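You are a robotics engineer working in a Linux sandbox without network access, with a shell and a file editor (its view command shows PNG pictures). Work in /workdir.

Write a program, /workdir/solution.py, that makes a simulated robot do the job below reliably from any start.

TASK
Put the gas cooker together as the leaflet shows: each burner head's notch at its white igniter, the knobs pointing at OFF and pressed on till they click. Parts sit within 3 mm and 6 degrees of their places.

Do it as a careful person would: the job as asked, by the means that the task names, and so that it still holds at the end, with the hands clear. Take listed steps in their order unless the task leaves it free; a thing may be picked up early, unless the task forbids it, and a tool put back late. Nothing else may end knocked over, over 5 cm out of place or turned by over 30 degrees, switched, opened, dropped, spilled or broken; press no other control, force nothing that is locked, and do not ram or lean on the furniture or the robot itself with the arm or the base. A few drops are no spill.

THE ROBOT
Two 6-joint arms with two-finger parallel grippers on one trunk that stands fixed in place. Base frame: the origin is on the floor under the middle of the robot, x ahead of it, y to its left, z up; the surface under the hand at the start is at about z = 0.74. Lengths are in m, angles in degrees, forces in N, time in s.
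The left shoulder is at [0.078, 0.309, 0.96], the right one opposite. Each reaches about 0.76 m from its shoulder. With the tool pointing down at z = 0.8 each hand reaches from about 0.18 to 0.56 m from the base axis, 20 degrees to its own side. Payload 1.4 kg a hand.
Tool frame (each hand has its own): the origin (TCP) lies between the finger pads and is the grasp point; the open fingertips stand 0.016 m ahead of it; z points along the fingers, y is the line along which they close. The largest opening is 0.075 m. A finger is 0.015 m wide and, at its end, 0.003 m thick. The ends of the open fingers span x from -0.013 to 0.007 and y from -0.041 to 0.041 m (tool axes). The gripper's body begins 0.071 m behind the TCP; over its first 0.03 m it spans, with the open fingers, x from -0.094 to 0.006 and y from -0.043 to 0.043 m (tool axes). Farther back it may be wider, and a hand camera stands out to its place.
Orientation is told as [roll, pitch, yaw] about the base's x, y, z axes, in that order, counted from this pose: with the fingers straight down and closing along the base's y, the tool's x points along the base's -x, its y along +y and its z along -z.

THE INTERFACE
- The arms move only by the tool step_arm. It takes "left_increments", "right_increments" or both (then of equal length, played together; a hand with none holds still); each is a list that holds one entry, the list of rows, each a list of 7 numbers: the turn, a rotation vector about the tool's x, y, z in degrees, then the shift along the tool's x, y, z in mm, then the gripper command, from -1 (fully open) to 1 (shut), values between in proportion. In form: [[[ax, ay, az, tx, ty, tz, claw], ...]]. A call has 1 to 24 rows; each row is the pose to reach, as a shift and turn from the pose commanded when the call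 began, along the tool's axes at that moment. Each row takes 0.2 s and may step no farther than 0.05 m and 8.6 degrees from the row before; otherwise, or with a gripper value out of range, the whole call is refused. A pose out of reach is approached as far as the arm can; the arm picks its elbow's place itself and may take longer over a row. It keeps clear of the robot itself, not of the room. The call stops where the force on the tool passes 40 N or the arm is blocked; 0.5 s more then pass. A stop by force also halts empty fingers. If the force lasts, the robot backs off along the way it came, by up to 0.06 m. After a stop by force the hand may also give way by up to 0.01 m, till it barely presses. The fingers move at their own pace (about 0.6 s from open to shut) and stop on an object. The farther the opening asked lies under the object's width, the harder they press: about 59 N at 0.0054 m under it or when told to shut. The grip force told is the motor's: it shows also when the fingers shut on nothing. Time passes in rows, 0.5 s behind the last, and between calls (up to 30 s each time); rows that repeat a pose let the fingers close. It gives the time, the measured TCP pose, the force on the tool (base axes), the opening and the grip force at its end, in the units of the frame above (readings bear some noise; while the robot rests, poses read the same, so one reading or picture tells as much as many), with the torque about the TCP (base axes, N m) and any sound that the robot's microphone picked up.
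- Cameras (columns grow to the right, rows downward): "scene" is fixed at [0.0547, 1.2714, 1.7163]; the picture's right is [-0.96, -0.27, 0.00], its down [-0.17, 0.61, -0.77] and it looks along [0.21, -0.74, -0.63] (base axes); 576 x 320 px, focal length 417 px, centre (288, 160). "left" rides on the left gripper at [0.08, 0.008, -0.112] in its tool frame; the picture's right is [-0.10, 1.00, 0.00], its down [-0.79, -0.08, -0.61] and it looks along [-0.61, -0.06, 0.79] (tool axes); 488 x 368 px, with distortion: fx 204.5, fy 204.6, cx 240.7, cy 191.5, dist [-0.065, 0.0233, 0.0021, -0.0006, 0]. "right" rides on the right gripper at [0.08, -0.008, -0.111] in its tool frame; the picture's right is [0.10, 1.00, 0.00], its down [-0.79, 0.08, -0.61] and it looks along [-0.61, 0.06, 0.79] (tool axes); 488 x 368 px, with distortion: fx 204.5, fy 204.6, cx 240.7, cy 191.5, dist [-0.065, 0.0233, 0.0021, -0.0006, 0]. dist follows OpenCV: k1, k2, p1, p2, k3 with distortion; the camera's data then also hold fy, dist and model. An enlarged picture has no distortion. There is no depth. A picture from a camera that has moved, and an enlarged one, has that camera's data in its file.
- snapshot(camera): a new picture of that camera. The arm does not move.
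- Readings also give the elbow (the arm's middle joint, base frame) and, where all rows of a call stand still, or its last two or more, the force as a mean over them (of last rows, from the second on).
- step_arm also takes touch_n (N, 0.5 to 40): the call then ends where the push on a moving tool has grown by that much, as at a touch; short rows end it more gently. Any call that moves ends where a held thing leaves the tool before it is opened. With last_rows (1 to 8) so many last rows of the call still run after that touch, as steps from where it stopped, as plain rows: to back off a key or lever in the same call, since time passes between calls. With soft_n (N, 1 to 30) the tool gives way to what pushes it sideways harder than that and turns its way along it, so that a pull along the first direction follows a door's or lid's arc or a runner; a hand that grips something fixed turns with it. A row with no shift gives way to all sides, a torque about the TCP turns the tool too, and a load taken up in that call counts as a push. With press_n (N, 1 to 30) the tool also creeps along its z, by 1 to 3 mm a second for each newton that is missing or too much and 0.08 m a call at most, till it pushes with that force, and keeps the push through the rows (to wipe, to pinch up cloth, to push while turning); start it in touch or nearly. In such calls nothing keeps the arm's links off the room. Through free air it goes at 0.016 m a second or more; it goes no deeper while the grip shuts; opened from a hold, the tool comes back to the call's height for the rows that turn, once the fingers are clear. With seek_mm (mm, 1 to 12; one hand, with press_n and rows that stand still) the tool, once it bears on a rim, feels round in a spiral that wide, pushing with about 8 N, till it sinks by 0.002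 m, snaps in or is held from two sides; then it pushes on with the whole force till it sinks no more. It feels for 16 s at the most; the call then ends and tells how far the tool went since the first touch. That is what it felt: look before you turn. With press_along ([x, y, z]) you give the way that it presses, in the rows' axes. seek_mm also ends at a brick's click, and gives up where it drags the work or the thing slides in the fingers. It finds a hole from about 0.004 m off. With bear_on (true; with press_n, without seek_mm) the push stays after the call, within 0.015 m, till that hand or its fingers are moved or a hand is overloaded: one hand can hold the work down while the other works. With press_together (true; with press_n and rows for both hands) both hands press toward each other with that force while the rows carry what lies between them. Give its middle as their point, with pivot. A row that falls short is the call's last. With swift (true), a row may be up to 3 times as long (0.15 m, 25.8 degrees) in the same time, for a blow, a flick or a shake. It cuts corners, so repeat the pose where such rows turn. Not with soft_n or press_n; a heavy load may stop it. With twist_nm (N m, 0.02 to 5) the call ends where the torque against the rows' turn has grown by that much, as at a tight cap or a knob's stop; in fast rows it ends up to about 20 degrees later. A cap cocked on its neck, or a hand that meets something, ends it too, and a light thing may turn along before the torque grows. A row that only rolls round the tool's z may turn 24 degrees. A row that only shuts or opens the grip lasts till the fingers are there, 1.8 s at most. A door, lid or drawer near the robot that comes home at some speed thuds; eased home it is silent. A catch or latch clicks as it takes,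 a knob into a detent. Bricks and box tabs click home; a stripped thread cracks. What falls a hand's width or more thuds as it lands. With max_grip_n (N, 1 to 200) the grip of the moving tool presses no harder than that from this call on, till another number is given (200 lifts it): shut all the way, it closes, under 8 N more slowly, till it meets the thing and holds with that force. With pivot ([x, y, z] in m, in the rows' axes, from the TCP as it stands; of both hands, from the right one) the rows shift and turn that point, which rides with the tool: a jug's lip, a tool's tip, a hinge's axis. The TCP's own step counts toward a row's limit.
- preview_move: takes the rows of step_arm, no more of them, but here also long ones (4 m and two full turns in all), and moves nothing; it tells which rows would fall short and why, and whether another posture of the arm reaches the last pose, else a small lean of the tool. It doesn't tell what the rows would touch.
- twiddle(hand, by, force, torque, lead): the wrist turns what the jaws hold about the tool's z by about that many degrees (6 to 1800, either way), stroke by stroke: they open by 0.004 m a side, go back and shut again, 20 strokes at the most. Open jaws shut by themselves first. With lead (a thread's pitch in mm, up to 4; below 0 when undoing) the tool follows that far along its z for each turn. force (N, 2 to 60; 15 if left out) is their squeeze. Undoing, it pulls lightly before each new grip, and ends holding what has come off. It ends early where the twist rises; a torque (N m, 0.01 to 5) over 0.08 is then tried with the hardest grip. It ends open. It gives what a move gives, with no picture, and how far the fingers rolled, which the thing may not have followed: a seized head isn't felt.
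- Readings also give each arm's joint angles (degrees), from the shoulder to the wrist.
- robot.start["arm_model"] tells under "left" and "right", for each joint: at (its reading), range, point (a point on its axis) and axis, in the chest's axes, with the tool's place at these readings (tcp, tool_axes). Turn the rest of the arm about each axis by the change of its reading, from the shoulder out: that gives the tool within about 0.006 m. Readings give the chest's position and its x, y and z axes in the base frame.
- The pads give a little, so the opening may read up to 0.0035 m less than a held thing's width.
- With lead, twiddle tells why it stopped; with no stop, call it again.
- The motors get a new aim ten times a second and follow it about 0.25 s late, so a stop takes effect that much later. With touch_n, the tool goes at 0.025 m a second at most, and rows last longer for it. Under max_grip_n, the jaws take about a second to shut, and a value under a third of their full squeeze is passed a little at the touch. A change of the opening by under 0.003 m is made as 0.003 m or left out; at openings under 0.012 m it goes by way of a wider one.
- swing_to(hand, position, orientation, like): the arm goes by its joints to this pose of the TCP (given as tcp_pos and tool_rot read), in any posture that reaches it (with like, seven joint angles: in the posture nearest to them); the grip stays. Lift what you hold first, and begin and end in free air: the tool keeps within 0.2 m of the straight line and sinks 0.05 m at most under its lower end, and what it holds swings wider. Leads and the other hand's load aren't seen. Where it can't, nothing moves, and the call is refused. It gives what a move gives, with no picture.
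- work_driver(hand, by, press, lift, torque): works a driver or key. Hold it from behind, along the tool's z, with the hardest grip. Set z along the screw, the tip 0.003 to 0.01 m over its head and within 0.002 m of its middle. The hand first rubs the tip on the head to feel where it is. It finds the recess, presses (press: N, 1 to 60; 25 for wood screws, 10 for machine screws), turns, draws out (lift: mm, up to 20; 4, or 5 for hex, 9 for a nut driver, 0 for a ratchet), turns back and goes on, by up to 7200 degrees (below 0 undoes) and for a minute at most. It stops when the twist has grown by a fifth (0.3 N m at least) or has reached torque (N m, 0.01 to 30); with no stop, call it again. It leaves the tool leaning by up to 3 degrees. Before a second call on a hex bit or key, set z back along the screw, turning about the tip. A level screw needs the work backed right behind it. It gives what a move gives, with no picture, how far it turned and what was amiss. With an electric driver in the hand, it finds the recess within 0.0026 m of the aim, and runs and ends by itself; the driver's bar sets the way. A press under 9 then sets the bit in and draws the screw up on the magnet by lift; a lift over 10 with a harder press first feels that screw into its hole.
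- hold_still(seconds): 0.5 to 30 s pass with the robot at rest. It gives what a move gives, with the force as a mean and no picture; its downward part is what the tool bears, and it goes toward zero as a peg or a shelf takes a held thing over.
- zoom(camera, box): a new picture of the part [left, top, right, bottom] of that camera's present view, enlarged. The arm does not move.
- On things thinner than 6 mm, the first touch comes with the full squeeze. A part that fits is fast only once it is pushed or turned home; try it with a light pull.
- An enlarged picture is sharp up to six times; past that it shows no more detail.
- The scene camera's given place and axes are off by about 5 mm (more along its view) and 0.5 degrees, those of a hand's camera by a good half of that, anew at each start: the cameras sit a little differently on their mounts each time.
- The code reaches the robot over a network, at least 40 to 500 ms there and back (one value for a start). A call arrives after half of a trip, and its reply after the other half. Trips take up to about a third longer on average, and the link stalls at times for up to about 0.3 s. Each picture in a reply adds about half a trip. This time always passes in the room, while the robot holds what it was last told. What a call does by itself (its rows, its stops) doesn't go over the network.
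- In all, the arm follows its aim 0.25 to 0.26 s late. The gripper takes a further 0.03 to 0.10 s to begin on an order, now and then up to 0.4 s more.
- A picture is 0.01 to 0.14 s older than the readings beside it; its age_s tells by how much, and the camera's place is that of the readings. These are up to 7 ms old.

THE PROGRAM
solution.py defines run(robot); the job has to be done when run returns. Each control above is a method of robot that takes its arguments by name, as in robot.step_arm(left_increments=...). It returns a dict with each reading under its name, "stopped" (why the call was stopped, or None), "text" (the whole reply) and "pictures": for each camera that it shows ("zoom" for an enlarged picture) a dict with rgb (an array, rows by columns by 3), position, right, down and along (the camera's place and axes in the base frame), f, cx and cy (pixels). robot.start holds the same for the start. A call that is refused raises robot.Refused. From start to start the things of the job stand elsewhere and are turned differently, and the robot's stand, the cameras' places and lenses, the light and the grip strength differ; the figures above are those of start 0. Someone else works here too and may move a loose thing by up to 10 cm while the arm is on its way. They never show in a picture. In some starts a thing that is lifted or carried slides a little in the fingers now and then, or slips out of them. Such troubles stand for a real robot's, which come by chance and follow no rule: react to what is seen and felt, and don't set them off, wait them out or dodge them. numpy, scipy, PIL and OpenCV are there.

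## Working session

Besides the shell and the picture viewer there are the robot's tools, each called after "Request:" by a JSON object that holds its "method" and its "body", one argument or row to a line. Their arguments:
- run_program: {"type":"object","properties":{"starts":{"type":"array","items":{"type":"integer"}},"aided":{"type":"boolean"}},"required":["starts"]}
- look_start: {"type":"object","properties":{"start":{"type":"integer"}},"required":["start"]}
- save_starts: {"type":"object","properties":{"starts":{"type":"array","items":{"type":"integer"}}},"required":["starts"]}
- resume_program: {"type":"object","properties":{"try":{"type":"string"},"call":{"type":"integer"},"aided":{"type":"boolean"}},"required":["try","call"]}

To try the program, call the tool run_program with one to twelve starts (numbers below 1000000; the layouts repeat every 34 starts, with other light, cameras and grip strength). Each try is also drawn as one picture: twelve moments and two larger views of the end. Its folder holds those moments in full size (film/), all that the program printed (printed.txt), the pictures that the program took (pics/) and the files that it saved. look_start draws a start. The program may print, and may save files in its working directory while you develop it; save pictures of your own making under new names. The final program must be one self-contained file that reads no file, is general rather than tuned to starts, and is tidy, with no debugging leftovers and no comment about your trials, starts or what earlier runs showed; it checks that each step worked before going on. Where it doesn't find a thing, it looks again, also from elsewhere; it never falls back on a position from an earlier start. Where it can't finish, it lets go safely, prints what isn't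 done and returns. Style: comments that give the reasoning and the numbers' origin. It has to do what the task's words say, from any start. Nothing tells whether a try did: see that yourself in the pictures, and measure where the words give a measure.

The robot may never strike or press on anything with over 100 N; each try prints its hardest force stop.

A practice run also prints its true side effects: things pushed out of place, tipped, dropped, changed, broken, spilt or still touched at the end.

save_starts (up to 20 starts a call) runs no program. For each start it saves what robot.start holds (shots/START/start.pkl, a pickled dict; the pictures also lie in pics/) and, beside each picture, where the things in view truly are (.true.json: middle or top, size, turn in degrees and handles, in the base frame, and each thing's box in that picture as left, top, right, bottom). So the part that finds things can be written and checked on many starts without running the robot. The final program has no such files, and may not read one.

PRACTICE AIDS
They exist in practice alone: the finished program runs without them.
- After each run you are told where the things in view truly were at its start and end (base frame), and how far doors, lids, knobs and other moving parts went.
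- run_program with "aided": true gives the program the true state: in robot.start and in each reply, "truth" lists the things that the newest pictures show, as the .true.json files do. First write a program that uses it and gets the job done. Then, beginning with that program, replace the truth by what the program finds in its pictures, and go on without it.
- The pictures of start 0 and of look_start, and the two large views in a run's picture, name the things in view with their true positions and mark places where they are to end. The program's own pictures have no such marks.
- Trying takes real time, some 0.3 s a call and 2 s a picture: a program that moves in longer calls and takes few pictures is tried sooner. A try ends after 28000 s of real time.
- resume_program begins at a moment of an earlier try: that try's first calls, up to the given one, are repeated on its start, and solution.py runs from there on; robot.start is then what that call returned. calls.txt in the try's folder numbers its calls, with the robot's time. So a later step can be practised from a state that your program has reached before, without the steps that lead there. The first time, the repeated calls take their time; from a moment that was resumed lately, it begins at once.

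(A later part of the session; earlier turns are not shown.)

```bash
cd /workdir; cat src/d_arm.py src/e_kinds.py
```

```text
# ---------------------------------------------------------------- the arms

# The chain of robot.start["arm_model"]: azimuth, shoulder, elbow, wrist pitch, yaw and roll.
UPPER, FORE, BEND = 0.264, math.hypot(0.06, 0.245), math.atan2(0.06, 0.245)
WRIST, TOOL = 0.0741, np.array([0.044, 0, 0.1663])
LOW = np.array([-110, -84, 22, -86, -86, -116]) * DEG   # the joints' ranges, less about 2 degrees
HIGH = np.array([110, 114, 170, 86, 86, 116]) * DEG
FRICTION = np.array([0.17, 0.8, 0.55, 0.45, 0.55, 0.4]) * DEG   # how far each joint trails its command
PLAY = 0.17 * DEG                                       # the azimuth's gear play, to each side
OPEN = 0.075
FLIP = np.diag([-1.0, 1, -1])                           # the tool's axes at roll = pitch = yaw = 0


def forward(q):
    """The tool's pose, from the foot of the arm."""
    a, b, c = q[1], q[1] + q[2], q[1] + q[2] + q[3]
    out = 0.02 + UPPER * math.sin(a) + FORE * math.sin(b - BEND) + WRIST * math.sin(c)
    up = UPPER * math.cos(a) + FORE * math.cos(b - BEND) + WRIST * math.cos(c)
    R = turn_z(q[0]) @ turn_y(c) @ turn_x(q[4]) @ turn_z(q[5])
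    return pose(R, np.array([out * math.cos(q[0]), out * math.sin(q[0]), up]) + R @ TOOL)


def backward(T):
    """The joint angles for a tool pose, elbow up; None if the arm is too short."""
    x, y, z = T[:3, 3] - T[:3, :3] @ TOOL
    azimuth = math.atan2(y, x)
    R = turn_z(-azimuth) @ T[:3, :3]
    pitch = math.atan2(R[0, 2], R[2, 2]) % (2 * math.pi)
    out, up = math.hypot(x, y) - 0.02 - WRIST * math.sin(pitch), z - WRIST * math.cos(pitch)
    cosine = (out * out + up * up - UPPER ** 2 - FORE ** 2) / (2 * UPPER * FORE)
    if abs(cosine) > 1:
        return None
    bend = math.acos(cosine)
    shoulder = math.atan2(out, up) - math.atan2(FORE * math.sin(bend), UPPER + FORE * cosine)
    return np.array([azimuth, shoulder, bend + BEND, pitch - shoulder - bend - BEND,
                     -math.asin(max(-1.0, min(1.0, R[1, 2]))), math.atan2(R[1, 0], R[1, 1])])


class Arm:
    """One arm with its camera.  `q` are the joints as read; `tool` is where the hand really is."""

    def __init__(self, robot, name, error):
        self.robot, self.name = robot, name
        self.foot = np.array([0.06, 0.3 if name == "left" else -0.3, 0.96])
        self.error = error                              # six joint offsets and a shift of the foot
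        # A joint's command less its reading is friction times its direction, plus its sag under a load.
        self.lag = np.column_stack([FRICTION, 0 * FRICTION])
        self.lag_doubt = np.array([np.diag([0.3 * f, 0.3 * f]) ** 2 for f in FRICTION])
        self.q, self.play, self.opening = None, 0.0, OPEN
        self.note(robot.start)
        self.aim = None                                 # the joints last commanded, where known
        self.lens = View(robot.start["pictures"][name])
        self.mount = inverse(self.tool) @ self.lens.told    # the camera in the tool's frame
        self.load = None                                # the part in the fingers

    def note(self, reply):
        j, side = np.array(reply[self.name + "_joint angles"]) * DEG, np.sign(-self.foot[1])
        q = np.array([side * j[0], j[1], j[3], j[4], side * (j[5] - 90 * DEG), side * j[6]])
        if self.q is not None:                          # the arm trails the motor by the play
            self.play = np.clip(self.play - (q[0] - self.q[0]), -PLAY, PLAY)
        self.q, self.width, self.reply = q, reply[self.name + "_width"], reply

    def tool_at(self, q, play=0.0):
        q = q + self.error[:6]
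        q[0] += play
        return shifted(forward(q), self.foot + self.error[6:])

    @property
    def tool(self):
        return self.tool_at(self.q, self.play)

    @property
    def eye(self):
        return self.tool @ self.mount

    def joints(self, T, margin=0.0):
        """The readings that put the tool at T; None if out of reach."""
        q = backward(shifted(T, -self.foot - self.error[6:]))
        if q is not None:
            q -= self.error[:6]
            if (q > LOW + margin).all() and (q < HIGH - margin).all():
                return q
        return None

    def line(self, start, end):
        """Joint angles along the straight way between two tool poses."""
        way = between(start, end)
        count = 1 + int(np.linalg.norm(way[:3]) / 0.015)
        if self.joints(end) is None:
            raise Trouble("out of reach")
        return [self.joints_near(start @ from_vector(way * k / count)) for k in range(1, count + 1)]

    def joints_near(self, T):
        """Joints for T; where that is out of reach, for a pose that leans out more and lies nearer."""
        out = (T[:3, 3] - self.foot) * (1, 1, 0)
        out /= np.linalg.norm(out)
        for k in range(25):
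            q = self.joints(pose(turn(np.cross(out, UP) * k * 2 * DEG) @ T[:3, :3], T[:3, 3] - k * 2 * MM * out))
            if q is not None:
                return q
        raise Trouble("out of reach")

    def load_to(self, place):
        """The tool's pose that brings the load to `place`; at the end of the reach it may tilt by 3 degrees."""
        across = np.cross(place[:3, 3] - self.foot, UP)
        for tilt in np.arange(0, 3.1, 0.5) * DEG:
            T = pose(turn(tilt * across / np.linalg.norm(across)) @ place[:3, :3], place[:3, 3]) @ inverse(self.load.held)
            if self.joints(T) is not None:
                return T
        raise Trouble("out of reach")

    def swing(self, q):
        """An absolute move; it also makes the commanded pose known again."""
        T = shifted(forward(q), self.foot)
        R = T[:3, :3] @ FLIP
        angles = math.atan2(R[2, 1], R[2, 2]), -math.asin(R[2, 0]), math.atan2(R[1, 0], R[0, 0])
        try:
            self.note(self.robot.swing_to(hand=self.name, position=T[:3, 3].tolist(),
                                          orientation=[a / DEG for a in angles]))
        except self.robot.Refused as refusal:
            raise Trouble(f"swing refused: {refusal}")
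        self.aim = None if self.reply["stopped"] else q

    def send(self, aims, **options):
        """Command joint angles, one set a row; gives why the arm was stopped, if it was."""
        claw = 1 - 2 * self.opening / OPEN
        last, poses = forward(self.aim), []
        for q in aims:                                  # split what exceeds a row's 50 mm and 8.6 degrees
            way = between(last, forward(q))
            count = 1 + int(max(np.linalg.norm(way[:3]) / 0.048, np.linalg.norm(way[3:]) / (8.3 * DEG)))
            poses += [last @ from_vector(way * k / count) for k in range(1, count + 1)]
            last = poses[-1]
        start = forward(self.aim)
        for first in range(0, len(poses), 24):
            ways = [between(start, T) for T in poses[first:first + 24]]
            rows = [[*(way[3:] / DEG).tolist(), *(way[:3] / MM).tolist(), claw] for way in ways]
            self.note(self.robot.step_arm(**{self.name + "_increments": [rows]}, **options))
            if self.reply["stopped"]:
                self.aim = None
                return self.reply["stopped"]
            start = start @ from_vector(ways[-1])
        self.aim = aims[-1]
        return None

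    def follow(self, path, speed=0.15, free=True):
        """Move through joint angles, each joint commanded ahead by its friction and its play.

        In `free` air the arm has to arrive, and its lag there refines the friction figures."""
        if self.aim is None:
            self.swing(self.q)
        here = self.q + [self.play, 0, 0, 0, 0, 0]
        path = np.array([here, *path])
        ways = [between(forward(a), forward(b)) for a, b in zip(path, path[1:])]
        # Turning the hand by a radian counts like 0.25 m of travel.
        ends = np.cumsum([0] + [max(np.linalg.norm(w[:3]), 0.25 * np.linalg.norm(w[3:]), 1e-6) for w in ways])
        count = math.ceil(ends[-1] / (0.2 * speed))
        if count > 2:                                   # start and stop at half speed
            marks = np.r_[0, np.arange(0.5, count), count] / count
        else:
            marks = np.arange(count + 1) / count
        steps = np.column_stack([np.interp(marks * ends[-1], ends, column) for column in path.T])
        moves = np.diff(steps, axis=0)
        moving = np.abs(moves).sum(0) > 0.05 * DEG      # less is below what a joint can do
        aims = steps[1:] + np.sign(moves) * moving * self.lag[:, 0] + self.lag[:, 1]
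        aims[:, 0] += np.sign(moves[:, 0]) * PLAY if moving[0] else -self.play
        stopped = self.send(aims)
        if stopped:
            raise Trouble(f"stopped: {stopped}")
        self.lag_doubt[:, 1, 1] += ends[-1] * (0.5 * FRICTION) ** 2
        if free:
            lag = self.aim - self.q
            if np.abs(lag).max() > 4 * DEG:
                self.aim = None
                raise Trouble("the arm fell short")
            last = moves[-2:].sum(0)
            for j in np.flatnonzero((np.abs(last) > 0.5 * DEG) & (last * moves[-1] > 0)):
                rate, doubt = np.array([np.sign(last[j]), 1]), self.lag_doubt[j]
                gain = doubt @ rate / (rate @ doubt @ rate + (0.25 * DEG) ** 2)
                self.lag[j] += gain * (lag[j] - rate @ self.lag[j])
                doubt -= np.outer(gain, rate @ doubt)

    def hold(self, part):
        """Note a new load, or None; the joints' sag changes with it."""
        self.load = part
        self.lag[:, 1] = 0
        self.lag_doubt[:, 0, 1] = self.lag_doubt[:, 1, 0] = 0
        self.lag_doubt[:, 1, 1] = (FRICTION * (0.5 if part else 0.3)) ** 2

    def move(self, *poses, speed=0.08, free=True):
        """Go in straight lines through the tool poses."""
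        self.follow([q for a, b in zip((self.tool, *poses), poses) for q in self.line(a, b)], speed, free)

    def press(self, force):
        """Push straight down with this force for three seconds."""
        self.send([self.aim] * 15, press_n=force, press_along=(-self.tool[2, :3]).tolist())
        self.aim = None

    def set_fingers(self, opening, **options):
        """Open or shut on the spot."""
        if self.aim is None:
            self.swing(self.q)
        self.opening = min(opening, OPEN)
        self.send([self.aim] * 2, **options)

    def picture(self, points=None, margin=0.0):
        """A picture from the hand: all of it, or enlarged round world points."""
        box = None
        if points is not None:
            points = carried(inverse(self.eye), points)
            pixels, size = self.lens.project(points), self.lens.size
            pad = margin / np.linalg.norm(points, axis=1).min() * self.lens.focal[0]
            low, high = np.maximum(pixels.min(0) - pad, 0), np.minimum(pixels.max(0) + pad, size)
            half = size / 2 * max(1 / 6, *((high - low) / size))    # sharp up to six times
            middle = np.clip((low + high) / 2, half, size - half)
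            if half[0] < 0.4 * size[0]:
                box = [*(middle - half).tolist(), *(middle + half).tolist()]
        reply = self.robot.zoom(camera=self.name, box=box) if box else self.robot.snapshot(camera=self.name)
        return View(reply["pictures"]["zoom" if box else self.name])


# ---------------------------------------------------------------- the parts

HEADINGS = 36                                           # grasps are tried every 10 degrees
ANY = range(HEADINGS)


class Grasp:
    """The tool's pose in the part's frame, and the way the fingers come off it.

    span, opening: the fingers' width on the part and on the way to it;
    steps: the headings at which it can be used; fits: whether it is firm enough to put the part on."""

    def __init__(self, place, back, cost, span, opening, steps=ANY, fits=True):
        self.place, self.back, self.cost, self.steps, self.fits = place, back, cost, steps, fits
        self.span, self.opening = span, opening

    def turned(self, step):
        Z = flat(0, 0, 0, step * 2 * math.pi / HEADINGS)
        return Grasp(Z @ self.place, Z[:3, :3] @ self.back, self.cost, self.span, self.opening)

    def tool(self, part_place, off=0.0):
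        return part_place @ shifted(self.place, off * self.back)


def side_grasps(depth, span, opening, steps=ANY, along=0, fits=True):
    """The pads upright, the fingertips reaching down to `depth` (mm over the part's foot).

    Leaning about the closing line leaves the part level; leaning out adds to the arm's reach, and
    leaning in keeps the camera off the robot's platform."""
    grasps = []
    for lean in (-25, -12, 0, 12, 24, 34, 42, 48):
        R = hand_down(0, lean * DEG)
        pad = R @ (0.25 + 4.5 * np.clip(lean / 30, -1, 1), 0, 16)   # where the fingertip is deepest
        lowest = min((R @ (x, 0, z))[2] for x, z, _ in FINGER[:2])
        place = pose(R, np.array([along - pad[0], 0, depth - lowest]) * MM)
        grasps.append(Grasp(place, UP, 0.3 * (lean / 30) ** 2, span * MM, opening * MM, steps, fits))
    return grasps


def wall_grasps(slope=41.5, radius=60.3, depth=7):
    """The tray's wall between the pads, the fingers sloping as it does."""
    grasps = []
    sloped = hand_down(0, slope * DEG)
    for roll in (-90, 90):
        for lean in (-12, 0, 12):
            R = sloped @ turn_z(roll * DEG) @ turn_y(-lean * DEG)
            tip = np.array([-radius, 0, depth + abs(lean) / 12]) * MM
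            grasps.append(Grasp(pose(R, tip - R @ (0, 0, TIP[2])), -sloped[:, 2], abs(lean) / 60, 4 * MM, 13 * MM))
    return grasps


class Kind:
    """What holds for all parts of one sort; lengths are given in mm.

    folds: how many turns about its axis look alike, 0 for a round part;
    seated: the height of its foot over the top sheet when it is home, `yaw` its turn there;
    entry, hover: how far above that it begins to go on, and is clear of everything at its seat."""

    def __init__(self, name, shape, radius, height, folds, seated, entry, hover, grasps, yaw=0, slack=1.4):
        self.name, self.shape, self.folds, self.grasps, self.yaw = name, shape, folds, grasps, yaw * DEG
        self.radius, self.height, self.seated, self.entry, self.hover = (
            v * MM for v in (radius, height, seated, entry, hover))
        self.members = [(shape, np.eye(4))]
        self.turns = range(0, HEADINGS, HEADINGS // folds if folds else 1)
        rim = [turn_z(a) @ (self.radius, 0, 0) for a in np.arange(0, 360, 20) * DEG]
        self.points = np.array([p * k + z * UP for p in rim for k, z in ((1, 0), (0.5, 0), (1, self.height))])
        self.slack = slack * MM

    def way_off(self, grasp):
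        """How far back from the grasp the fingertips are 6 mm over the part's top."""
        return (self.height + 6 * MM - carried(grasp.place, TIP)[2]) / grasp.back[2]


OFF_NOTCH = [k for k in ANY if 4 <= k % 18 <= 14]       # no finger within 40 degrees of the notch
ARMS = range(0, HEADINGS, HEADINGS // 4)
TRAY = Kind("tray", tray_shape(), 68, 14, 0, 0, 6, 45, wall_grasps())
LARGE_HEAD = Kind("large head", head_shape(29, 19.15, 5.27, 14.6), 29, 26, 1, 7.7, 12.5, 38,
                  side_grasps(13, 57, 72, OFF_NOTCH))
SMALL_HEAD = Kind("small head", head_shape(23, 14.15, 4.2, 10.6), 23, 26, 1, 7.7, 12.5, 38,
                  side_grasps(13, 45, 60, OFF_NOTCH))
RING = Kind("flame ring", ring_shape(), 29, 15, 0, 27.7, 6, 30, side_grasps(6, 57, 72))
LARGE_CAP = Kind("large cap", cap_shape(29.5), 29.5, 14, 0, 37.6, 5, 30, side_grasps(4, 57.5, 72))
SMALL_CAP = Kind("small cap", cap_shape(23.5), 23.5, 14, 0, 28.5, 5, 30, side_grasps(4, 45.5, 60))
SUPPORT = Kind("pan support", support_shape(), 78, 59, 4, 0, 14, 60,
               side_grasps(45, 3, 22, ARMS, -54) + side_grasps(45, 3, 22, ARMS, 54), yaw=45)
KNOB = Kind("knob", knob_shape(), 18, 21, 1, 3, 11.5, 35,
            side_grasps(10.5, 11, 25, (9, 27)) + side_grasps(3, 33.5, 48, fits=False), slack=0.9)

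# The leaflet's steps in their order; within a step the order is free.
STEPS = ([(TRAY, LARGE), (TRAY, SMALL)], [(LARGE_HEAD, LARGE), (SMALL_HEAD, SMALL)], [(RING, LARGE)],
         [(LARGE_CAP, LARGE), (SMALL_CAP, SMALL)], [(SUPPORT, LARGE), (SUPPORT, SMALL)],
         [(KNOB, SPINDLES[0]), (KNOB, SPINDLES[1])])
WANTED = [kind for step in STEPS for kind, _ in step]
KINDS = list(dict.fromkeys(WANTED))


class Part:
    def __init__(self, kind, place):
        self.kind = kind
        self.place = place                              # in the room, while it lies loose
        self.seat = None                                # in the cooker's frame, once it is on
        self.held = None                                # in the tool's frame, while it is carried
```

```bash
cd /workdir; cat src/f_world.py src/g_plan.py
```

```text
# ---------------------------------------------------------------- what is where

COOKER = cooker_shape()
CORNERS = [(x * HALF_X * MM, y * HALF_Y * MM, 0) for x in (-1, 1) for y in (-1, 1)]


def fixed_shapes():
    """The table and the robot's own platform and mast."""
    s = Shape()
    s.box((-500, -1500, 0), (1500, 1500, TABLE / MM))
    body = Shape()
    body.box((-200, -420, 885), (125, 420, 925))
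    body.box((-200, -80, 925), (60, 80, 1600))
    return s, body


TABLE_TOP, BODY = fixed_shapes()
LEAFLET = Shape()                                       # room left for the leaflet that leans behind the cooker
LEAFLET.solid([(x, y, z) for x in (-290, 290) for y, z in ((165, -60), (450, -60), (270, 220), (450, 220))])


class World:
    """The things, and a Kalman filter for both arms' errors and the cooker's x, y and yaw."""

    def __init__(self, robot):
        self.state = np.zeros(21)
        arm_doubt = [*np.array([1, 2, 2.5, 3, 1, 1.5]) * DEG, 3 * MM, 3 * MM, 3 * MM]
        self.covariance = np.diag(np.array(2 * arm_doubt + [0, 0, 0]) ** 2)
        self.arms = Arm(robot, "left", self.state[:9]), Arm(robot, "right", self.state[9:18])
        self.cooker_known = False
        self.parts = []
        self.ground = None                              # lines round the part of the table that is known to be there
        self.sides, self.walls = [0.0, 0.0], None
        for arm in self.arms:
            self.widen([arm.foot, *carried(arm.tool, hand_points(OPEN))])

    def widen(self, points):
        """A wall may stand beside the table: the hands go at most 9 cm beyond what is known to be there."""
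        y = np.array(points)[:, 1]
        self.sides = [min(self.sides[0], y.min() - 0.09), max(self.sides[1], y.max() + 0.09)]
        self.walls = Shape()
        for side, far in zip(self.sides, (-3000, 3000)):
            self.walls.box((-3000, side / MM, 0), (3000, far, 3000))

    @property
    def cooker(self):
        return flat(self.state[18], self.state[19], HOB, self.state[20])

    def put_cooker(self, T):
        """Start the cooker's place anew."""
        self.state[18:] = *T[:2, 3], yaw_of(T)
        self.covariance[18:], self.covariance[:, 18:] = 0, 0
        self.covariance[18:, 18:] = np.diag([0.1, 0.1, 0.3]) ** 2
        self.cooker_known = True
        self.widen(carried(T, CORNERS))

    def nearest_arm(self, point):
        return min(self.arms, key=lambda arm: np.linalg.norm(point - arm.foot))

    def over_cooker(self, points):
        return (np.abs(carried(inverse(self.cooker), points)[..., :2]) < (HALF_X * MM, HALF_Y * MM)).all(-1)

    def where(self, part):
        return part.place if part.seat is None else self.cooker @ part.seat

    def note_ground(self):
        """Wherever things stand, and between them, there is table."""
        points = np.vstack([carried(self.cooker, CORNERS)] + [carried(p.place, p.kind.points) for p in self.parts])
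        self.ground = ConvexHull(points[:, :2]).equations
        self.widen(points)

    def assembly(self, but=None):
        """The cooker with the parts that are on it."""
        return [(COOKER, np.eye(4))] + [(p.kind.shape, p.seat) for p in self.parts if p.seat is not None and p is not but]

    def things(self, but=()):
        found = [(p.kind.shape, self.where(p)) for p in self.parts if p.held is None and p not in but]
        return found + [(COOKER, self.cooker)] * self.cooker_known

    def obstacles(self, but=()):
        found = self.things(but) + [(BODY, np.eye(4)), (self.walls, np.eye(4))]
        if self.cooker_known:
            C = self.cooker
            found.append((LEAFLET, C if C[:3, 1] @ C[:3, 3] > HOB * C[2, 1] else C @ flat(0, 0, 0, math.pi)))
        return [(shape, inverse(T)) for shape, T in found]

    def blockers(self, arm, things=()):
        """What may hide edges from this hand's camera."""
        back, tool = inverse(arm.eye), inverse(arm.mount)
        found = [(hand_shape(arm.width), tool, 1.5 * MM)] + [(shape, back @ T, 2 * MM) for shape, T in things]
        if arm.load:
            found.append((arm.load.kind.shape, tool @ arm.load.held, 1.5 * MM))
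        return found

    def learn(self, arm, seen, level=None):
        """Correct the arm's errors by a sighting of the cooker, or of a part that lies at `level`."""
        covariance = 4 * seen.covariance                # neighbouring edge points err alike
        if level is not None:
            covariance += np.diag([0.05, 0.05, 0, 0, 0, 0.5]) ** 2

        def miss():
            return between(arm.eye, (self.cooker if level is None else level) @ inverse(seen.place))

        residual, rate = miss(), np.zeros((6, len(self.state)))
        for i in range(len(self.state)):
            self.state[i] += 1e-5
            rate[:, i] = (residual - miss()) * 1e5
            self.state[i] -= 1e-5
        R, p = seen.place[:3, :3], seen.place[:3, 3]
        spread = np.block([[R, np.cross(p, R.T).T], [0 * R, R]])
        # The joints' sag, which the filter leaves out, amounts to about 1 mm and 0.35 degrees.
        noise = spread @ covariance @ spread.T + np.diag([MM] * 3 + [0.35 * DEG] * 3) ** 2
        total = rate @ self.covariance @ rate.T + noise
        if residual @ np.linalg.solve(total, residual) > 50:
            return False
        gain = self.covariance @ rate.T @ np.linalg.inv(total)
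        self.state += gain @ residual
        self.covariance -= gain @ rate @ self.covariance
        return True

    def doubt(self, arm):
        """How far the camera's direction may still be off."""
        first = 9 * self.arms.index(arm)
        pitch = self.covariance[first + 1:first + 4, first + 1:first + 4].sum()
        return math.sqrt(pitch + self.covariance[first + 4, first + 4] + (0.5 * DEG) ** 2)


def clearance(points, obstacles):
    """The least distance of each set of points (the last two axes) from the obstacles."""
    every = points.reshape(-1, 3)
    gaps = np.full(len(every), 1.0)
    for shape, back in obstacles:
        gaps = np.minimum(gaps, shape.gaps(carried(back, every)))
    return gaps.reshape(points.shape[:-1]).min(-1)


# ---------------------------------------------------------------- choosing hand, grasp and way

class Plan:
    """Take the part with this arm and grasp to `seat` on the cooker, or else to `spot` on the table."""

    def __init__(self, cost, arm=None, grasp=None, seat=None, spot=None):
        self.cost, self.arm, self.grasp, self.seat, self.spot = cost, arm, grasp, seat, spot


def strain(q):
    """What a posture costs: little in mid range, about 1 where a joint nears its end."""
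    _, _, elbow, pitch, yaw, roll = q / DEG
    return (max(0, (52 - elbow) / 14) ** 2 + 0.5 * max(0, (abs(pitch) - 72) / 12) ** 2
            + (yaw / 70) ** 2 + 0.5 * (roll / 100) ** 4)


def grasp_costs(arm, kind, place, obstacles, turns=(0,), rise=0.0):
    """The cost of each heading and grasp of a part at `place`; infinite where the hand cannot get to it."""
    costs = np.full((HEADINGS, len(kind.grasps)), np.inf)
    if np.linalg.norm(place[:3, 3] - arm.foot) > 0.85:
        return costs
    near = [(shape, back) for shape, back in obstacles if shape.gaps(carried(back, [place[:3, 3]]))[0] < 0.3]
    for v, grasp in enumerate(kind.grasps):
        steps, tools = [], []
        for step in {(k + t) % HEADINGS for k in grasp.steps for t in turns}:
            turned = grasp.turned(step)
            T, above = turned.tool(place), turned.tool(place, 0.03)
            postures = [arm.joints(P, 2 * DEG) for P in (T, above, raised(T, rise))]
            if all(q is not None for q in postures):
                costs[step, v] = grasp.cost + max(map(strain, postures))
                steps.append(step)
                tools += [T, above]
        if steps:
            hand = hand_points(grasp.opening)
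            points = np.array([carried(T, hand) for T in tools])
            points[..., 2] = np.maximum(points[..., 2], place[2, 3] + 0.012)    # tips may brush what it lies on
            gaps = clearance(points, near).reshape(-1, 2).min(1)
            costs[steps, v] += np.where(gaps < 2.5 * MM, np.inf, 2 * np.maximum(0, 1.5 - gaps / (8 * MM)) ** 2)
    return costs


def allowed(kind, fitting):
    """0 for the headings and grasps that may be used, infinite for the others."""
    return np.array([[0 if k in g.steps and (g.fits or not fitting) else np.inf for g in kind.grasps] for k in ANY])


def free_spots(world, part, movers, fitters):
    """Some free places on the table that lie well for an arm that has the part and one that can put it on."""
    spots = grid(0.7, 0.02) + (0.4, 0.15, TABLE)
    spots = spots[(spots[:, :2] @ world.ground[:, :2].T + world.ground[:, 2]).max(1) < -part.kind.radius]
    room = np.full(len(spots), 0.05)
    for shape, back in world.obstacles(but=[part]):
        if shape is not BODY:
            room = np.minimum(room, shape.gaps(carried(back, spots + 8 * MM * UP)) - part.kind.radius)
    for other in world.parts:
        if other is not part and other.seat is None:
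            distance = np.linalg.norm(spots - other.place[:3, 3], axis=1)
            room = np.minimum(room, distance - other.kind.radius - part.kind.radius)

    def stretch(arms):                                  # an arm works best 0.3 to 0.42 m from its foot
        return np.min([np.maximum(0, np.abs(np.linalg.norm((spots - a.foot)[:, :2], axis=1) - 0.36) - 0.06)
                       for a in arms], axis=0)

    score = (stretch(movers) + stretch(fitters) + 2 * np.maximum(0, 0.28 - spots[:, 0]) - 2 * room
             + 0.1 * np.linalg.norm(spots - part.place[:3, 3], axis=1))
    score[room < 12 * MM] = np.inf
    chosen = []
    while len(chosen) < 6 and np.isfinite(score.min()):
        chosen.append(spots[np.argmin(score)])
        score[np.linalg.norm(spots - chosen[-1], axis=1) < 0.05] = np.inf
    return chosen


def make_plan(world, part, seat, shunned=()):
    """The cheapest way to bring the part to its seat, if need be by way of the table.

    `shunned` are (arm, tool pose) of grasps that have failed; grasps near them cost more."""
    kind = part.kind
    place = world.where(part)
    under = [p for p in world.parts if p.seat is not None and p.kind is not SUPPORT]
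    around = world.obstacles(but=[part])
    take, give = {}, {}
    for arm in world.arms:
        take[arm] = grasp_costs(arm, kind, place, world.obstacles(but=[part] + under))
        for step, v in zip(*np.nonzero(np.isfinite(take[arm]))):
            for bad_arm, T in shunned:
                way = between(T, kind.grasps[v].turned(step).tool(place))
                take[arm][step, v] += 3 * (bad_arm is arm and np.linalg.norm(way[3:]) < 16 * DEG)
        costs = grasp_costs(arm, kind, world.cooker @ seat, world.obstacles(but=[part] + under), kind.turns,
                            kind.entry + 0.01)
        give[arm] = np.array([np.roll(costs, -t, 0) for t in kind.turns]) + allowed(kind, True)

    best = Plan(np.inf)
    for arm in world.arms:
        total = take[arm] + give[arm]
        t, step, v = np.unravel_index(np.argmin(total), total.shape)
        if total[t, step, v] < best.cost:
            best = Plan(total[t, step, v], arm, kind.grasps[v].turned(step),
                        seat=seat @ flat(0, 0, 0, kind.turns[t] * 2 * math.pi / HEADINGS))
    detour = 2.0                                        # what putting it down on the way costs
    movers = [arm for arm in world.arms if np.isfinite(take[arm].min())]
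    fitters = [arm for arm in world.arms if give[arm].min() < min(g.min() for g in give.values()) + 0.5]
    if best.cost < detour + 0.5 or not movers or not fitters:
        return best
    for spot in free_spots(world, part, movers, fitters):
        there = {arm: grasp_costs(arm, kind, pose(position=spot), around, ANY) for arm in {*movers, *fitters}}
        for yaw in ANY:
            onward = min((np.roll(there[arm], -yaw, 0) + give[arm]).min() for arm in fitters)
            for arm in movers:
                total = take[arm] + np.roll(there[arm], -yaw, 0) + onward + detour
                step, v = np.unravel_index(np.argmin(total), total.shape)
                if total[step, v] < best.cost:
                    best = Plan(total[step, v], arm, kind.grasps[v].turned(step),
                                spot=flat(*spot, yaw * 2 * math.pi / HEADINGS))
    return best


def find_way(world, arm, goal):
    """Joint angles from here to the goal: up, across as low as is safe, and down."""
    start = arm.tool
    points = hand_points(max(arm.width, arm.opening))
    if arm.load:
        points = np.vstack([points, carried(arm.load.held, arm.load.kind.points)])
    obstacles = world.obstacles() + [(TABLE_TOP, np.eye(4))]
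    end = arm.joints_near(goal)

    def climb(T, height):
        return [arm.joints_near(raised(T, z)) for z in np.arange(height - T[2, 3], 1e-4, -0.02)[::-1]]

    ways = []
    for height in np.arange(min(start[2, 3], goal[2, 3]), 1.03, 0.015):
        up, down = [arm.q] + climb(start, height), climb(goal, height)[::-1] + [end]
        count = 2 + int(np.abs(down[0] - up[-1]).max() / (2.5 * DEG))
        across = list(np.linspace(up[-1], down[0], count))
        gap = clearance(np.array([carried(arm.tool_at(q), points) for q in across]), obstacles).min()
        ways.append((gap, up[1:] + across[1:] + down[1:]))
        if gap > 18 * MM:
            break
    gap, way = max(ways, key=lambda w: w[0])
    if gap < 3 * MM:
        raise Trouble("no clear way")
    return way


def rest(world, arm):
    """Take the hand high up to its own side, out of the other arm's way."""
    azimuth = math.asin(np.clip((world.sides[int(arm.foot[1] > 0)] - arm.foot[1]) / 0.25, -1, 1)) / 3 - np.sign(arm.foot[1]) * 0.12
    T = pose(hand_down(azimuth), (arm.foot[0] + 0.25 * math.cos(azimuth), arm.foot[1] + 0.25 * math.sin(azimuth), HIGH_UP))
    if np.linalg.norm(arm.tool[:3, 3] - T[:3, 3]) > 0.04:
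        arm.follow(find_way(world, arm, T), 0.25)


def travel(world, arm, goal):
    rest(world, world.arms[arm is world.arms[0]])
    arm.follow(find_way(world, arm, goal), 0.2 if arm.load else 0.25)
```

```bash
cd /workdir; cat src/h_eyes.py src/i_job.py
```

```text
# ---------------------------------------------------------------- looking

GOOD = 0.45             # share of an outline that has to lie on edges; a wrong match gets about 0.3


def levelled(T):
    return flat(*T[:3, 3], yaw_of(T))


class Eyes:
    """Finds things.  Poses come back in the room as the looking arm reckons it, so that its own
    errors drop out of the short move that follows."""

    def __init__(self, robot, world):
        self.robot, self.world = robot, world

    def face(self, arm, target, height=HIGH_UP, swivel=0.0):
        """Bring the target into the part of the picture that the fingers leave free."""
        out, options = target - arm.foot, []
        for aside in np.arange(-40, 41, 10) * DEG:
            heading = math.atan2(out[1], out[0]) + aside
            across = turn_z(heading)[:, 1]
            for lean in np.arange(-16, 60, 4) * DEG:
                R = hand_down(heading + swivel, lean)
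                sight, eye = R @ turn_y(-16 * DEG) @ UP, R @ arm.mount[:3, 3]
                distance = (target[2] - height - eye[2]) / sight[2]
                T = pose(R, target - (out @ across) * across - distance * sight - eye)
                q, askew = arm.joints(T, 2 * DEG), abs(out @ across) / distance
                if q is not None and askew < 0.7:
                    options.append((strain(q) + (lean + 0.2) ** 2 + 2 * askew ** 2, T))
        obstacles = self.world.obstacles()
        for _, T in sorted(options, key=lambda option: option[0]):
            if clearance(carried(T, hand_points(OPEN)), obstacles) > 0.02:
                arm.opening = OPEN
                return travel(self.world, arm, T)
        raise Trouble("no place to look from")

    def set_mount(self, arm):
        """The fingers' outlines tell where the camera really sits; it is given to 3 mm and 0.3 degrees."""
        fingers, told = [(finger_edges(arm.width), np.eye(4))], inverse(arm.mount)
        views = [arm.picture()]
        for side in (-1, 1):
            views.append(arm.picture(carried(arm.tool, [(0, side * arm.width / 2, z) for z in (-0.02, 0.016)]), 0.012))
        doubt = [3 * MM] * 3 + [0.3 * DEG] * 3
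        rough = fit(views[:1], fingers, told, told, doubt, (), (12, 10, 8, 6, 4, 3, 2, 2))
        seen = fit(views, fingers, rough.place, told, doubt)
        if seen.quality > 0.6:
            arm.mount = inverse(seen.place)
        return seen.quality > 0.6

    # ------------------------------------------------------------ the cooker

    def scan_for_cooker(self, view, eye, middle, tilt, blockers=()):
        members = self.world.assembly()
        seen = search([view], members, inverse(eye) @ flat(*middle[:2], HOB), [0.05, 0.05, 0.01, tilt, tilt, 0.1],
                      blockers, 0.25, np.arange(0, 360, 5) * DEG, 10)
        other_way = search([view], members, seen.place @ flat(0, 0, 0, math.pi),
                           [0.02, 0.02, 0.01, tilt, tilt, 0.05], blockers, 0.03)
        return max(seen, other_way, key=lambda s: s.quality)

    def find_cooker(self):
        """The scene camera hints where to look; a hand's camera has to confirm it."""
        world = self.world
        scene = View(self.robot.snapshot(camera="scene")["pictures"]["scene"])
        hint = scene.told @ self.scan_for_cooker(scene, scene.told, (0.5, 0.05), 1 * DEG).place
        for target in [hint[:3, 3]] + [np.array([x, y, HOB]) for x in (0.5, 0.4, 0.62) for y in (0.2, 0, -0.2, 0.4)]:
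            arm = world.nearest_arm(target)
            try:
                self.face(arm, target)
            except Trouble:
                continue
            seen = self.scan_for_cooker(arm.picture(), arm.eye, target, 4 * DEG, world.blockers(arm))
            if seen.quality > GOOD:
                world.put_cooker(arm.eye @ seen.place)
                world.learn(arm, seen)
                return
        raise Trouble("the cooker is not to be seen")

    def see_cooker(self, arm, close_ups=(), but=None):
        """The cooker's pose, told by its own edges and those of the parts that are on it."""
        world = self.world
        views = [arm.picture(), *close_ups]
        prior, angle = inverse(arm.eye) @ world.cooker, world.doubt(arm)
        shift = 2 * MM + angle * np.linalg.norm(prior[:3, 3])
        doubt = [shift] * 3 + [angle] * 3
        loose = [(p.kind.shape, world.where(p)) for p in world.parts if p.held is None and (p.seat is None or p is but)]
        blockers, members = world.blockers(arm, loose), world.assembly(but)
        seen = search(views[:1], members, prior, doubt, blockers, 2.5 * shift, (0, -1.5 * angle, 1.5 * angle), 3)
        if seen.quality < GOOD:
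            seen = search(views[:1], members, prior, doubt, blockers, 0.11, np.arange(-30, 31, 3) * DEG, 6)
            if seen.quality < GOOD:
                raise Trouble("the cooker is not seen clearly")
            if np.linalg.norm(between(prior, seen.place)[:3]) > 4 * shift:
                world.put_cooker(arm.eye @ seen.place)
        if close_ups:
            seen = fit(views, members, seen.place, seen.place, doubt, blockers)
        world.learn(arm, seen)
        return arm.eye @ seen.place

    # ------------------------------------------------------------ the parts

    def missing(self):
        return [kind for kind in KINDS if sum(p.kind is kind for p in self.world.parts) < WANTED.count(kind)]

    def candidates(self, arm, target):
        """Places round the target where the outline of a missing part seems to lie, the likeliest first."""
        world = self.world
        view = arm.picture(target + grid(0.12, 0.06))
        found = []
        for kind in self.missing():
            T = inverse(arm.eye) @ pose(position=target)
            rows = view.outline(kind.members, T, (), 3 + 60 * kind.radius)
            shifts = grid(0.22, 3 * np.linalg.norm(T[:3, 3]) / view.focal[0])
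            shifts = shifts[world.over_cooker(target + shifts) == (target[2] > TABLE)]
            for p in world.parts:
                distance = np.linalg.norm((target + shifts - world.where(p)[:3, 3])[:, :2], axis=1)
                shifts = shifts[distance > 0.8 * (p.kind.radius + kind.radius)]
            scores = view.scores(rows[rows[:, 7] == 0], T, shifts, 3)
            while len(shifts) and scores.max() > 0.08:
                best = np.argmax(scores)
                found.append((scores[best], kind, target + shifts[best]))
                scores[np.linalg.norm(shifts - shifts[best], axis=1) < kind.radius] = 0
        return sorted(found, key=lambda c: -c[0])

    def identify(self, arm, guess, where):
        """Look closely at a candidate and add the part that it proves to be."""
        world, angle = self.world, self.world.doubt(arm)
        view = arm.picture(where + guess.points, 0.025)
        blockers, prior = world.blockers(arm, world.things()), inverse(arm.eye) @ pose(position=where)
        sightings = {kind: locate(view, kind, prior, [0.01, 0.01, 3 * MM, angle, angle, 0.1], blockers, 0.018, False, 3)
                     for kind in KINDS if 0.6 < kind.radius / guess.radius < 1.7}
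        # A plain outline also fits a richer one, so the length of what matches decides.
        kind = max(sightings, key=lambda k: sightings[k].length * (sightings[k].quality - 0.5))
        seen = sightings[kind]
        if seen.quality > 0.55 and kind in self.missing():
            part = Part(kind, arm.eye @ seen.place)
            self.settle(arm, part, seen)
            world.parts.append(part)
            world.widen(carried(part.place, kind.points))

    def survey(self, near):
        """Look over the table and the cooker, beginning `near` a point, till no part is missing."""
        world = self.world
        targets = [np.array([x, y, TABLE]) for x in (0.28, 0.48, 0.68) for y in (-0.25, 0.03, 0.31, 0.59)]
        targets = sorted(targets, key=lambda t: np.linalg.norm(t - near) + world.over_cooker(t))
        targets += [carried(world.cooker, (x, 0, 0)) for x in (-0.1, 0.1)]
        if world.ground is not None:
            targets.insert(0, np.array([*near[:2], HOB if world.over_cooker(near) else TABLE]))
        for swivel, shift in ((0, 0), (0.4, (0.07, 0.1, 0)), (-0.4, (-0.07, -0.1, 0))):
            for target in targets:
                arm, tried = world.nearest_arm(target + shift), []
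                try:
                    self.face(arm, target + shift, swivel=swivel)
                except Trouble:
                    continue
                for _, kind, where in self.candidates(arm, target + shift):
                    taken = [(world.where(p)[:3, 3], 0.8 * (p.kind.radius + kind.radius)) for p in world.parts]
                    taken += [(at, 0.02) for other, at in tried if 0.6 < kind.radius / other.radius < 1.7]
                    if len(tried) < 10 and kind in self.missing() and all(
                            np.linalg.norm((where - at)[:2]) > room for at, room in taken):
                        tried.append((kind, where))
                        self.identify(arm, kind, where)
                if not self.missing():
                    return
        raise Trouble("not found: " + ", ".join(kind.name for kind in self.missing()))

    def settle(self, arm, part, seen):
        """Note a loose part's place.  One that lies flat on the table also corrects the arm's errors."""
        T = arm.eye @ seen.place
        part.place = T
        if tilt_of(T) < 5 * DEG and abs(T[2, 3] - TABLE) < 0.012:
            self.world.learn(arm, seen, flat(*T[:2, 3], TABLE, yaw_of(T)))
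            T = levelled(arm.eye @ seen.place)
            part.place = flat(*T[:2, 3], TABLE, yaw_of(T))
        return T

    def see_part(self, arm, part, reach):
        """The pose of a loose part that lies within `reach` of where it is expected; else None."""
        world, kind = self.world, part.kind
        view = arm.picture(carried(part.place, kind.points), reach)
        angle = world.doubt(arm) + (3 * DEG if part.place[2, 3] != TABLE else 0)
        seen = locate(view, kind, inverse(arm.eye) @ part.place, [reach, reach, 2.5 * MM, angle, angle, 0.1],
                      world.blockers(arm, world.things(but=[part])), reach)
        if seen.quality < 0.5 or (kind.folds and seen.keyed < 0.3):
            return None
        return self.settle(arm, part, seen)

    def see_load(self, arm):
        """Measure how the part sits in the fingers; gives the picture."""
        part = arm.load
        view = arm.picture(carried(arm.tool @ part.held, part.kind.points), 0.012)
        hand = self.world.blockers(arm)[:1]
        seen = locate(view, part.kind, inverse(arm.mount) @ part.held, [3 * MM] * 3 + [5 * DEG] * 3, hand, 0.008)
        if seen.quality < GOOD:
            raise Trouble(f"the {part.kind.name} is not seen in the fingers")
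        part.held = arm.mount @ seen.place
        return view

    def see_seated(self, arm, part):
        """Where a part that should be on its seat is, in the cooker's frame; None if it is not near there."""
        world, kind = self.world, part.kind
        view = arm.picture(carried(world.where(part), kind.points), 0.012)
        cooker = inverse(arm.eye) @ self.see_cooker(arm, [view], but=part)
        others = [(shape, cooker @ T, -0.3 * MM) for shape, T in world.assembly(but=part)]
        seen = locate(view, kind, cooker @ part.seat, [3 * MM, 3 * MM, 4 * MM] + [7 * DEG] * 3,
                      world.blockers(arm) + others, 0.008)
        if seen.quality < GOOD or (kind.folds and seen.keyed < 0.3):
            return None
        return inverse(cooker) @ seen.place


# ---------------------------------------------------------------- the job

class Job:
    def __init__(self, robot):
        self.world = World(robot)
        self.eyes = Eyes(robot, self.world)

    def look_round(self):
        """Calibrate both hands on their fingers and on the cooker, and find all parts."""
        world, eyes = self.world, self.eyes
        mounted = {}
        for arm in world.arms:
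            rest(world, arm)
            mounted[arm] = eyes.set_mount(arm)
        eyes.find_cooker()
        middle = world.cooker[:3, 3]
        for arm in sorted(world.arms, key=lambda a: a is not world.nearest_arm(middle)):
            for swivel, height in ((0, HIGH_UP), (0.5, HIGH_UP - 0.05), (-0.5, HIGH_UP - 0.05)):
                try:
                    eyes.face(arm, middle, height, swivel)
                    mounted[arm] = mounted[arm] or eyes.set_mount(arm)
                    eyes.see_cooker(arm)
                except Trouble:
                    continue
        eyes.survey(arm.tool[:3, 3] * (0.5, 1, 1))
        world.note_ground()

    def over(self, arm, T):
        """The pose some way over T from which the wide open hand sees what is under it."""
        points, obstacles = hand_points(OPEN), self.world.obstacles()
        options = [arm.tool_at(arm.joints_near(raised(T, height))) for height in np.arange(0.04, 0.15, 0.01)]
        return max(options, key=lambda P: min(0.012, clearance(carried(P, points), obstacles)))

    def pick(self, part, arm, grasp):
        """Take the part; False if it is no longer where the plan had it."""
        world, eyes, kind = self.world, self.eyes, part.kind
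        planned = part.place
        arm.opening = OPEN
        travel(world, arm, self.over(arm, grasp.tool(planned, kind.way_off(grasp))))
        for closer in (False, True):
            place = eyes.see_part(arm, part, 0.008 if closer else 0.02)
            if place is None:
                self.lose(part)
                return False
            change = between(planned, place)
            if np.linalg.norm(change[:3]) > 0.02 or np.linalg.norm(change[3:]) > 10 * DEG:
                return False
            if not closer:
                arm.set_fingers(grasp.opening)
                T = grasp.tool(place, kind.way_off(grasp))
                arm.move(raised(T, 0.015), T)
        T = grasp.tool(place)
        for _ in range(3):                              # the joints stick and slip by a millimetre or two
            arm.move(T, speed=0.04, free=False)
            if np.linalg.norm(between(T, arm.tool)[:3]) < 2 * MM:
                break
        print("   at", (between(T, arm.tool) / ([MM] * 3 + [DEG] * 3)).round(1), _)
        part.held = inverse(arm.tool) @ place
        arm.hold(part)
        arm.set_fingers(0)
        if abs(arm.width - grasp.span) > 3.5 * MM or arm.width < MM:
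            raise Trouble(f"the fingers missed the {kind.name}")
        arm.move(raised(arm.tool, 0.015), speed=0.05)
        eyes.see_load(arm)
        print("   held", (between(inverse(grasp.place), part.held) / ([MM] * 3 + [DEG] * 3)).round(1), "width %.1f" % (arm.width / MM))
        return True

    def lose(self, part):
        """Forget a part that is not where it was, and look for it anew."""
        self.world.parts.remove(part)
        self.last_seen = part.place[:3, 3]

    def let_go(self, arm, grasp):
        """Open the fingers and draw them off the part."""
        part = arm.load
        part.place, part.held = arm.tool @ part.held, None
        arm.hold(None)
        arm.set_fingers(grasp.opening)
        back = (arm.tool @ inverse(grasp.place))[:3, :3] @ grasp.back
        T = shifted(arm.tool, part.kind.way_off(grasp) * back)
        arm.move(arm.tool_at(arm.joints_near(T)), speed=0.06, free=False)

    def put_down(self, arm, grasp, spot):
        part = arm.load
        travel(self.world, arm, raised(spot, 0.02) @ inverse(part.held))
        self.eyes.see_load(arm)
        arm.move(arm.load_to(raised(spot, -3 * MM)), speed=0.04, free=False)
        self.let_go(arm, grasp)
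        part.place = spot

    def put_on(self, arm, grasp, seat):
        """Steer the part in the fingers onto its seat and let go of it there."""
        world, eyes, part = self.world, self.eyes, arm.load
        kind = part.kind

        def look():
            home = eyes.see_cooker(arm, [eyes.see_load(arm)]) @ seat
            miss = between(home, arm.tool @ part.held)
            print("   miss", (miss / ([MM] * 3 + [DEG] * 3)).round(1))
            return home, np.linalg.norm(miss[:2]), miss[2]

        def lower_to(*heights, speed=0.04, free=True):
            arm.move(*[arm.load_to(raised(home, height)) for height in heights], speed=speed, free=free)

        travel(world, arm, raised(world.cooker @ seat, kind.hover) @ inverse(part.held))
        home, aside, height = look()
        lower_to(kind.hover - 0.008, kind.entry + 0.006, speed=0.06)
        home, aside, height = look()
        for attempt in range(8):
            for _ in range(3):
                if aside < kind.slack and height > kind.entry + 0.5 * MM:
                    break
                lower_to(kind.entry + 0.004, free=height > kind.entry + 2 * MM)
                home, aside, height = look()
            print("   enter")
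            for _ in range(2):                          # the second time it is drawn over the rim to the middle
                lower_to(kind.entry - 0.006, speed=0.025, free=False)
                home, aside, height = look()
                if height < kind.entry - 2 * MM:
                    break
            else:
                continue
            if height > 2.5 * MM:
                lower_to(-3 * MM, speed=0.025, free=False)
                home, aside, height = look()
            if height < 4 * MM:
                break
        else:
            raise Trouble(f"the {kind.name} does not go on")
        clicked = kind is not KNOB or self.click(arm)
        self.let_go(arm, grasp)
        part.seat = seat
        arm.follow([arm.joints_near(self.over(arm, raised(arm.tool, -0.015)))])
        arm.set_fingers(OPEN)
        return clicked

    def click(self, arm):
        """Press the knob home; such fits take 5 to 25 N."""
        for force in (18, 30, 30):
            arm.press(force)
            heard = "heard" in arm.reply["text"]
            arm.swing(arm.q)
            if heard:
                return True
        return False

    def check(self, arm, part, seat):
        """Whether the part is home; if not, it counts as loose again."""
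        found = self.eyes.see_seated(arm, part)
        if found is not None:
            miss = between(seat, found)
            print("   SEATED", part.kind.name, (miss / ([MM] * 3 + [DEG] * 3)).round(1))
            # The task allows 3 mm and 6 degrees; the rest is left for the measurement's error.
            if np.linalg.norm(miss[:3]) < 2.6 * MM and tilt_of(found) < 2.5 * DEG and abs(miss[5]) < 4.5 * DEG:
                part.seat = seat @ flat(*miss[:2] * 0.7, 0, miss[5])
                return True
        part.place, part.seat = self.world.cooker @ (seat if found is None else found), None
        if found is None:
            self.lose(part)
        return False

    def recover(self, arm, plan, origin):
        """After a mishap: put back what the fingers hold, and leave them open and clear."""
        part = arm.load
        if part is None:
            return
        if arm.width > MM and abs(arm.width - plan.grasp.span) < 3.5 * MM:
            return self.put_down(arm, plan.grasp, origin)
        self.let_go(arm, plan.grasp)
        part.place = origin

    def install(self, kind, seat):
        world, shunned = self.world, []
        for _ in range(10):
            if self.eyes.missing():
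                self.eyes.survey(self.last_seen)
            # The left one of two like parts goes to the left seat, which is served first.
            part = max((p for p in world.parts if p.kind is kind and p.seat is None), key=lambda p: p.place[1, 3])
            plan, origin = make_plan(world, part, seat, shunned), part.place
            if plan.arm is None:
                break
            arm = plan.arm
            print(kind.name, arm.name, "%.1f" % plan.cost, "lean %.0f" % (math.acos(-plan.grasp.place[2, 2]) / DEG), "t=%.0f" % arm.reply["time"])
            try:
                if not self.pick(part, arm, plan.grasp):
                    continue
                if plan.spot is not None:
                    self.put_down(arm, plan.grasp, plan.spot)
                elif self.put_on(arm, plan.grasp, plan.seat) and self.check(arm, part, plan.seat):
                    return
            except Trouble as trouble:
                print(f"{kind.name}: {trouble}")
                shunned.append((arm, plan.grasp.tool(origin)))
                self.recover(arm, plan, origin)
        raise Trouble(f"the {kind.name} is not on its seat")

    def assemble(self):
        world = self.world
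        for step in STEPS:
            seats = [(kind, flat(x * MM, y * MM, kind.seated, kind.yaw)) for kind, (x, y) in step]
            for kind, seat in sorted(seats, key=lambda job: -(world.cooker @ job[1])[1, 3]):
                self.install(kind, seat)
        for arm in world.arms:
            rest(world, arm)
```

```bash
cd /workdir; cat solution.py; cat tmp/plan.py; cat o.sh; cat tmp/sub.py; cat tmp/lg.py; ls runs | tail -5
```

```text
import sys
sys.path.insert(0,'/workdir')
from harness import *
import re
@logged
def run(robot):
    w=World(robot);a=w.arms[0];D=[];rest(w,w.arms[1])
    a.swing(a.joints(pose(hand_down(-.3,.2),(.38,.2,.95))));S=forward(a.aim);rng=np.random.default_rng(0)
    while len(D)<330:
        y=rng.uniform(-.15,.65);z=rng.choice([.755,.77,.79,.82,.86,.9,.95]);hd=math.atan2(y-.3,.22)+rng.uniform(-110,110)*DEG;lean=rng.choice([-25,-12,0,12,24,34,45])*DEG
        R=hand_down(hd,lean)
        if rng.random()<.2: R=hand_down(math.atan2(y-.3,.22)+rng.uniform(-70,70)*DEG,41.5*DEG)@turn_z(rng.choice([-90,90])*DEG)
        xs=np.arange(.40,.12,-.0125);qs=[]
        for x in xs:
            q=a.joints(pose(R,(x,y,z)))
            if q is None:
                if qs: break
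                continue
            qs.append(q)
        if len(qs)<6: continue
        rows=[]
        for q in qs[:24]:
            v=between(S,forward(q));rows.append([*(v[3:]/DEG).tolist(),*(v[:3]/MM).tolist(),-1])
        try: t=robot.preview_move(left_increments=[rows])['text']
        except robot.Refused as e: t='REF '+str(e)
        D.append((qs,t))
        if len(D)<5: print(len(qs),t[:600])
    pickle.dump(D,open('D.pkl','wb'))
import sys,pickle,time;sys.path[:0]=['/workdir','/workdir/tmp']
from main import *
from lay import things,cooker
NAMES={'burner tray':TRAY,'large burner head':LARGE_HEAD,'small burner head':SMALL_HEAD,'brass flame ring':RING,'large burner cap':LARGE_CAP,'small burner cap':SMALL_CAP,'pan support':SUPPORT,'control knob':KNOB}
class Rb: pass
def fill(w,T):
    C=cooker(T);w.state[18:]=C[0,3],C[1,3],yaw_of(C);w.cooker_known=True
    w.parts=[Part(NAMES[t['name']],flat(*t['centre'][:2],TABLE,t['yaw']*DEG+NAMES[t['name']].yaw)) for t in T if t['name'] in NAMES]
    w.note_ground()
def desc(w,p,plan):
    if not np.isfinite(plan.cost): return 'NONE'
    g=plan.grasp;a=plan.arm;q0=a.joints(g.tool(w.where(p)));q1=a.joints(g.tool(plan.spot if plan.seat is None else w.cooker@plan.seat))
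    return '%s%.1f%s l%d e%d/%d r%d/%d'%(a.name[0].upper(),plan.cost,'*' if plan.seat is None else '',math.acos(-g.place[2,2])/DEG+.5,q0[2]/DEG,q1[2]/DEG,q0[5]/DEG,q1[5]/DEG)
if __name__=='__main__':
  for s in map(int,sys.argv[1:]):
    r=Rb();r.start=pickle.load(open(f'shots/{s}/start.pkl','rb'));w=World(r);fill(w,things(s));t0=time.time();out=[]
    for step in STEPS:
        for kind,at in sorted(step,key=lambda j:-carried(w.cooker,[j[1][0]*MM,0,0])[1]):
            p=max([p for p in w.parts if p.kind is kind and p.seat is None],key=lambda p:p.place[1,3])
            seat=flat(at[0]*MM,at[1]*MM,kind.seated,kind.yaw);o=[]
            for _ in range(4):
                plan=make_plan(w,p,seat);o.append(desc(w,p,plan))
                if plan.spot is None: break
                p.place=plan.spot
            p.seat=seat
            if len(o)>1 or plan.cost>1.8: out.append(kind.name+': '+' > '.join(o))
    print(s,'%.0fs'%(time.time()-t0),' | '.join(out),flush=True)
#!/bin/bash
# compact view of a run's out.txt
f=$(ls -d /workdir/runs/$1* | tail -1)/out.txt
grep -v -E 'see_cooker  q0.(5[5-9]|[6-9])|see_load .* q0.[6-9]|^  File|^    [~^ ]+$' $f | cut -c1-${2:-160}
def sub(f,a,b):
    f='/workdir/src/'+f if '/' not in f else f
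    s=open(f).read(); assert s.count(a)==1,(f,a,s.count(a)); open(f,'w').write(s.replace(a,b))
def between_(f,a,b,new):
    """replace from the start of a up to (not including) b"""
    f='/workdir/src/'+f if '/' not in f else f
    s=open(f).read(); assert s.count(a)==1,(f,a,s.count(a)); i=s.index(a); j=s.index(b,i+1) if b else len(s); open(f,'w').write(s[:i]+new+s[j:])
import sys,pickle;sys.path[:0]=['/workdir','/workdir/tmp']
from main import *
np.set_printoptions(precision=2,suppress=True,linewidth=220)
def load(r): return {l['n']:l for l in pickle.load(open(f'/workdir/runs/{r}/log.pkl','rb'))}
def v6(x): return '[%.1f %.1f %.1f|%.1f %.1f %.1f]'%(*(x[:3]/MM),*(x[3:]/DEG))
015_start2
016_start2
017_start2
018_start0
019_start0
```

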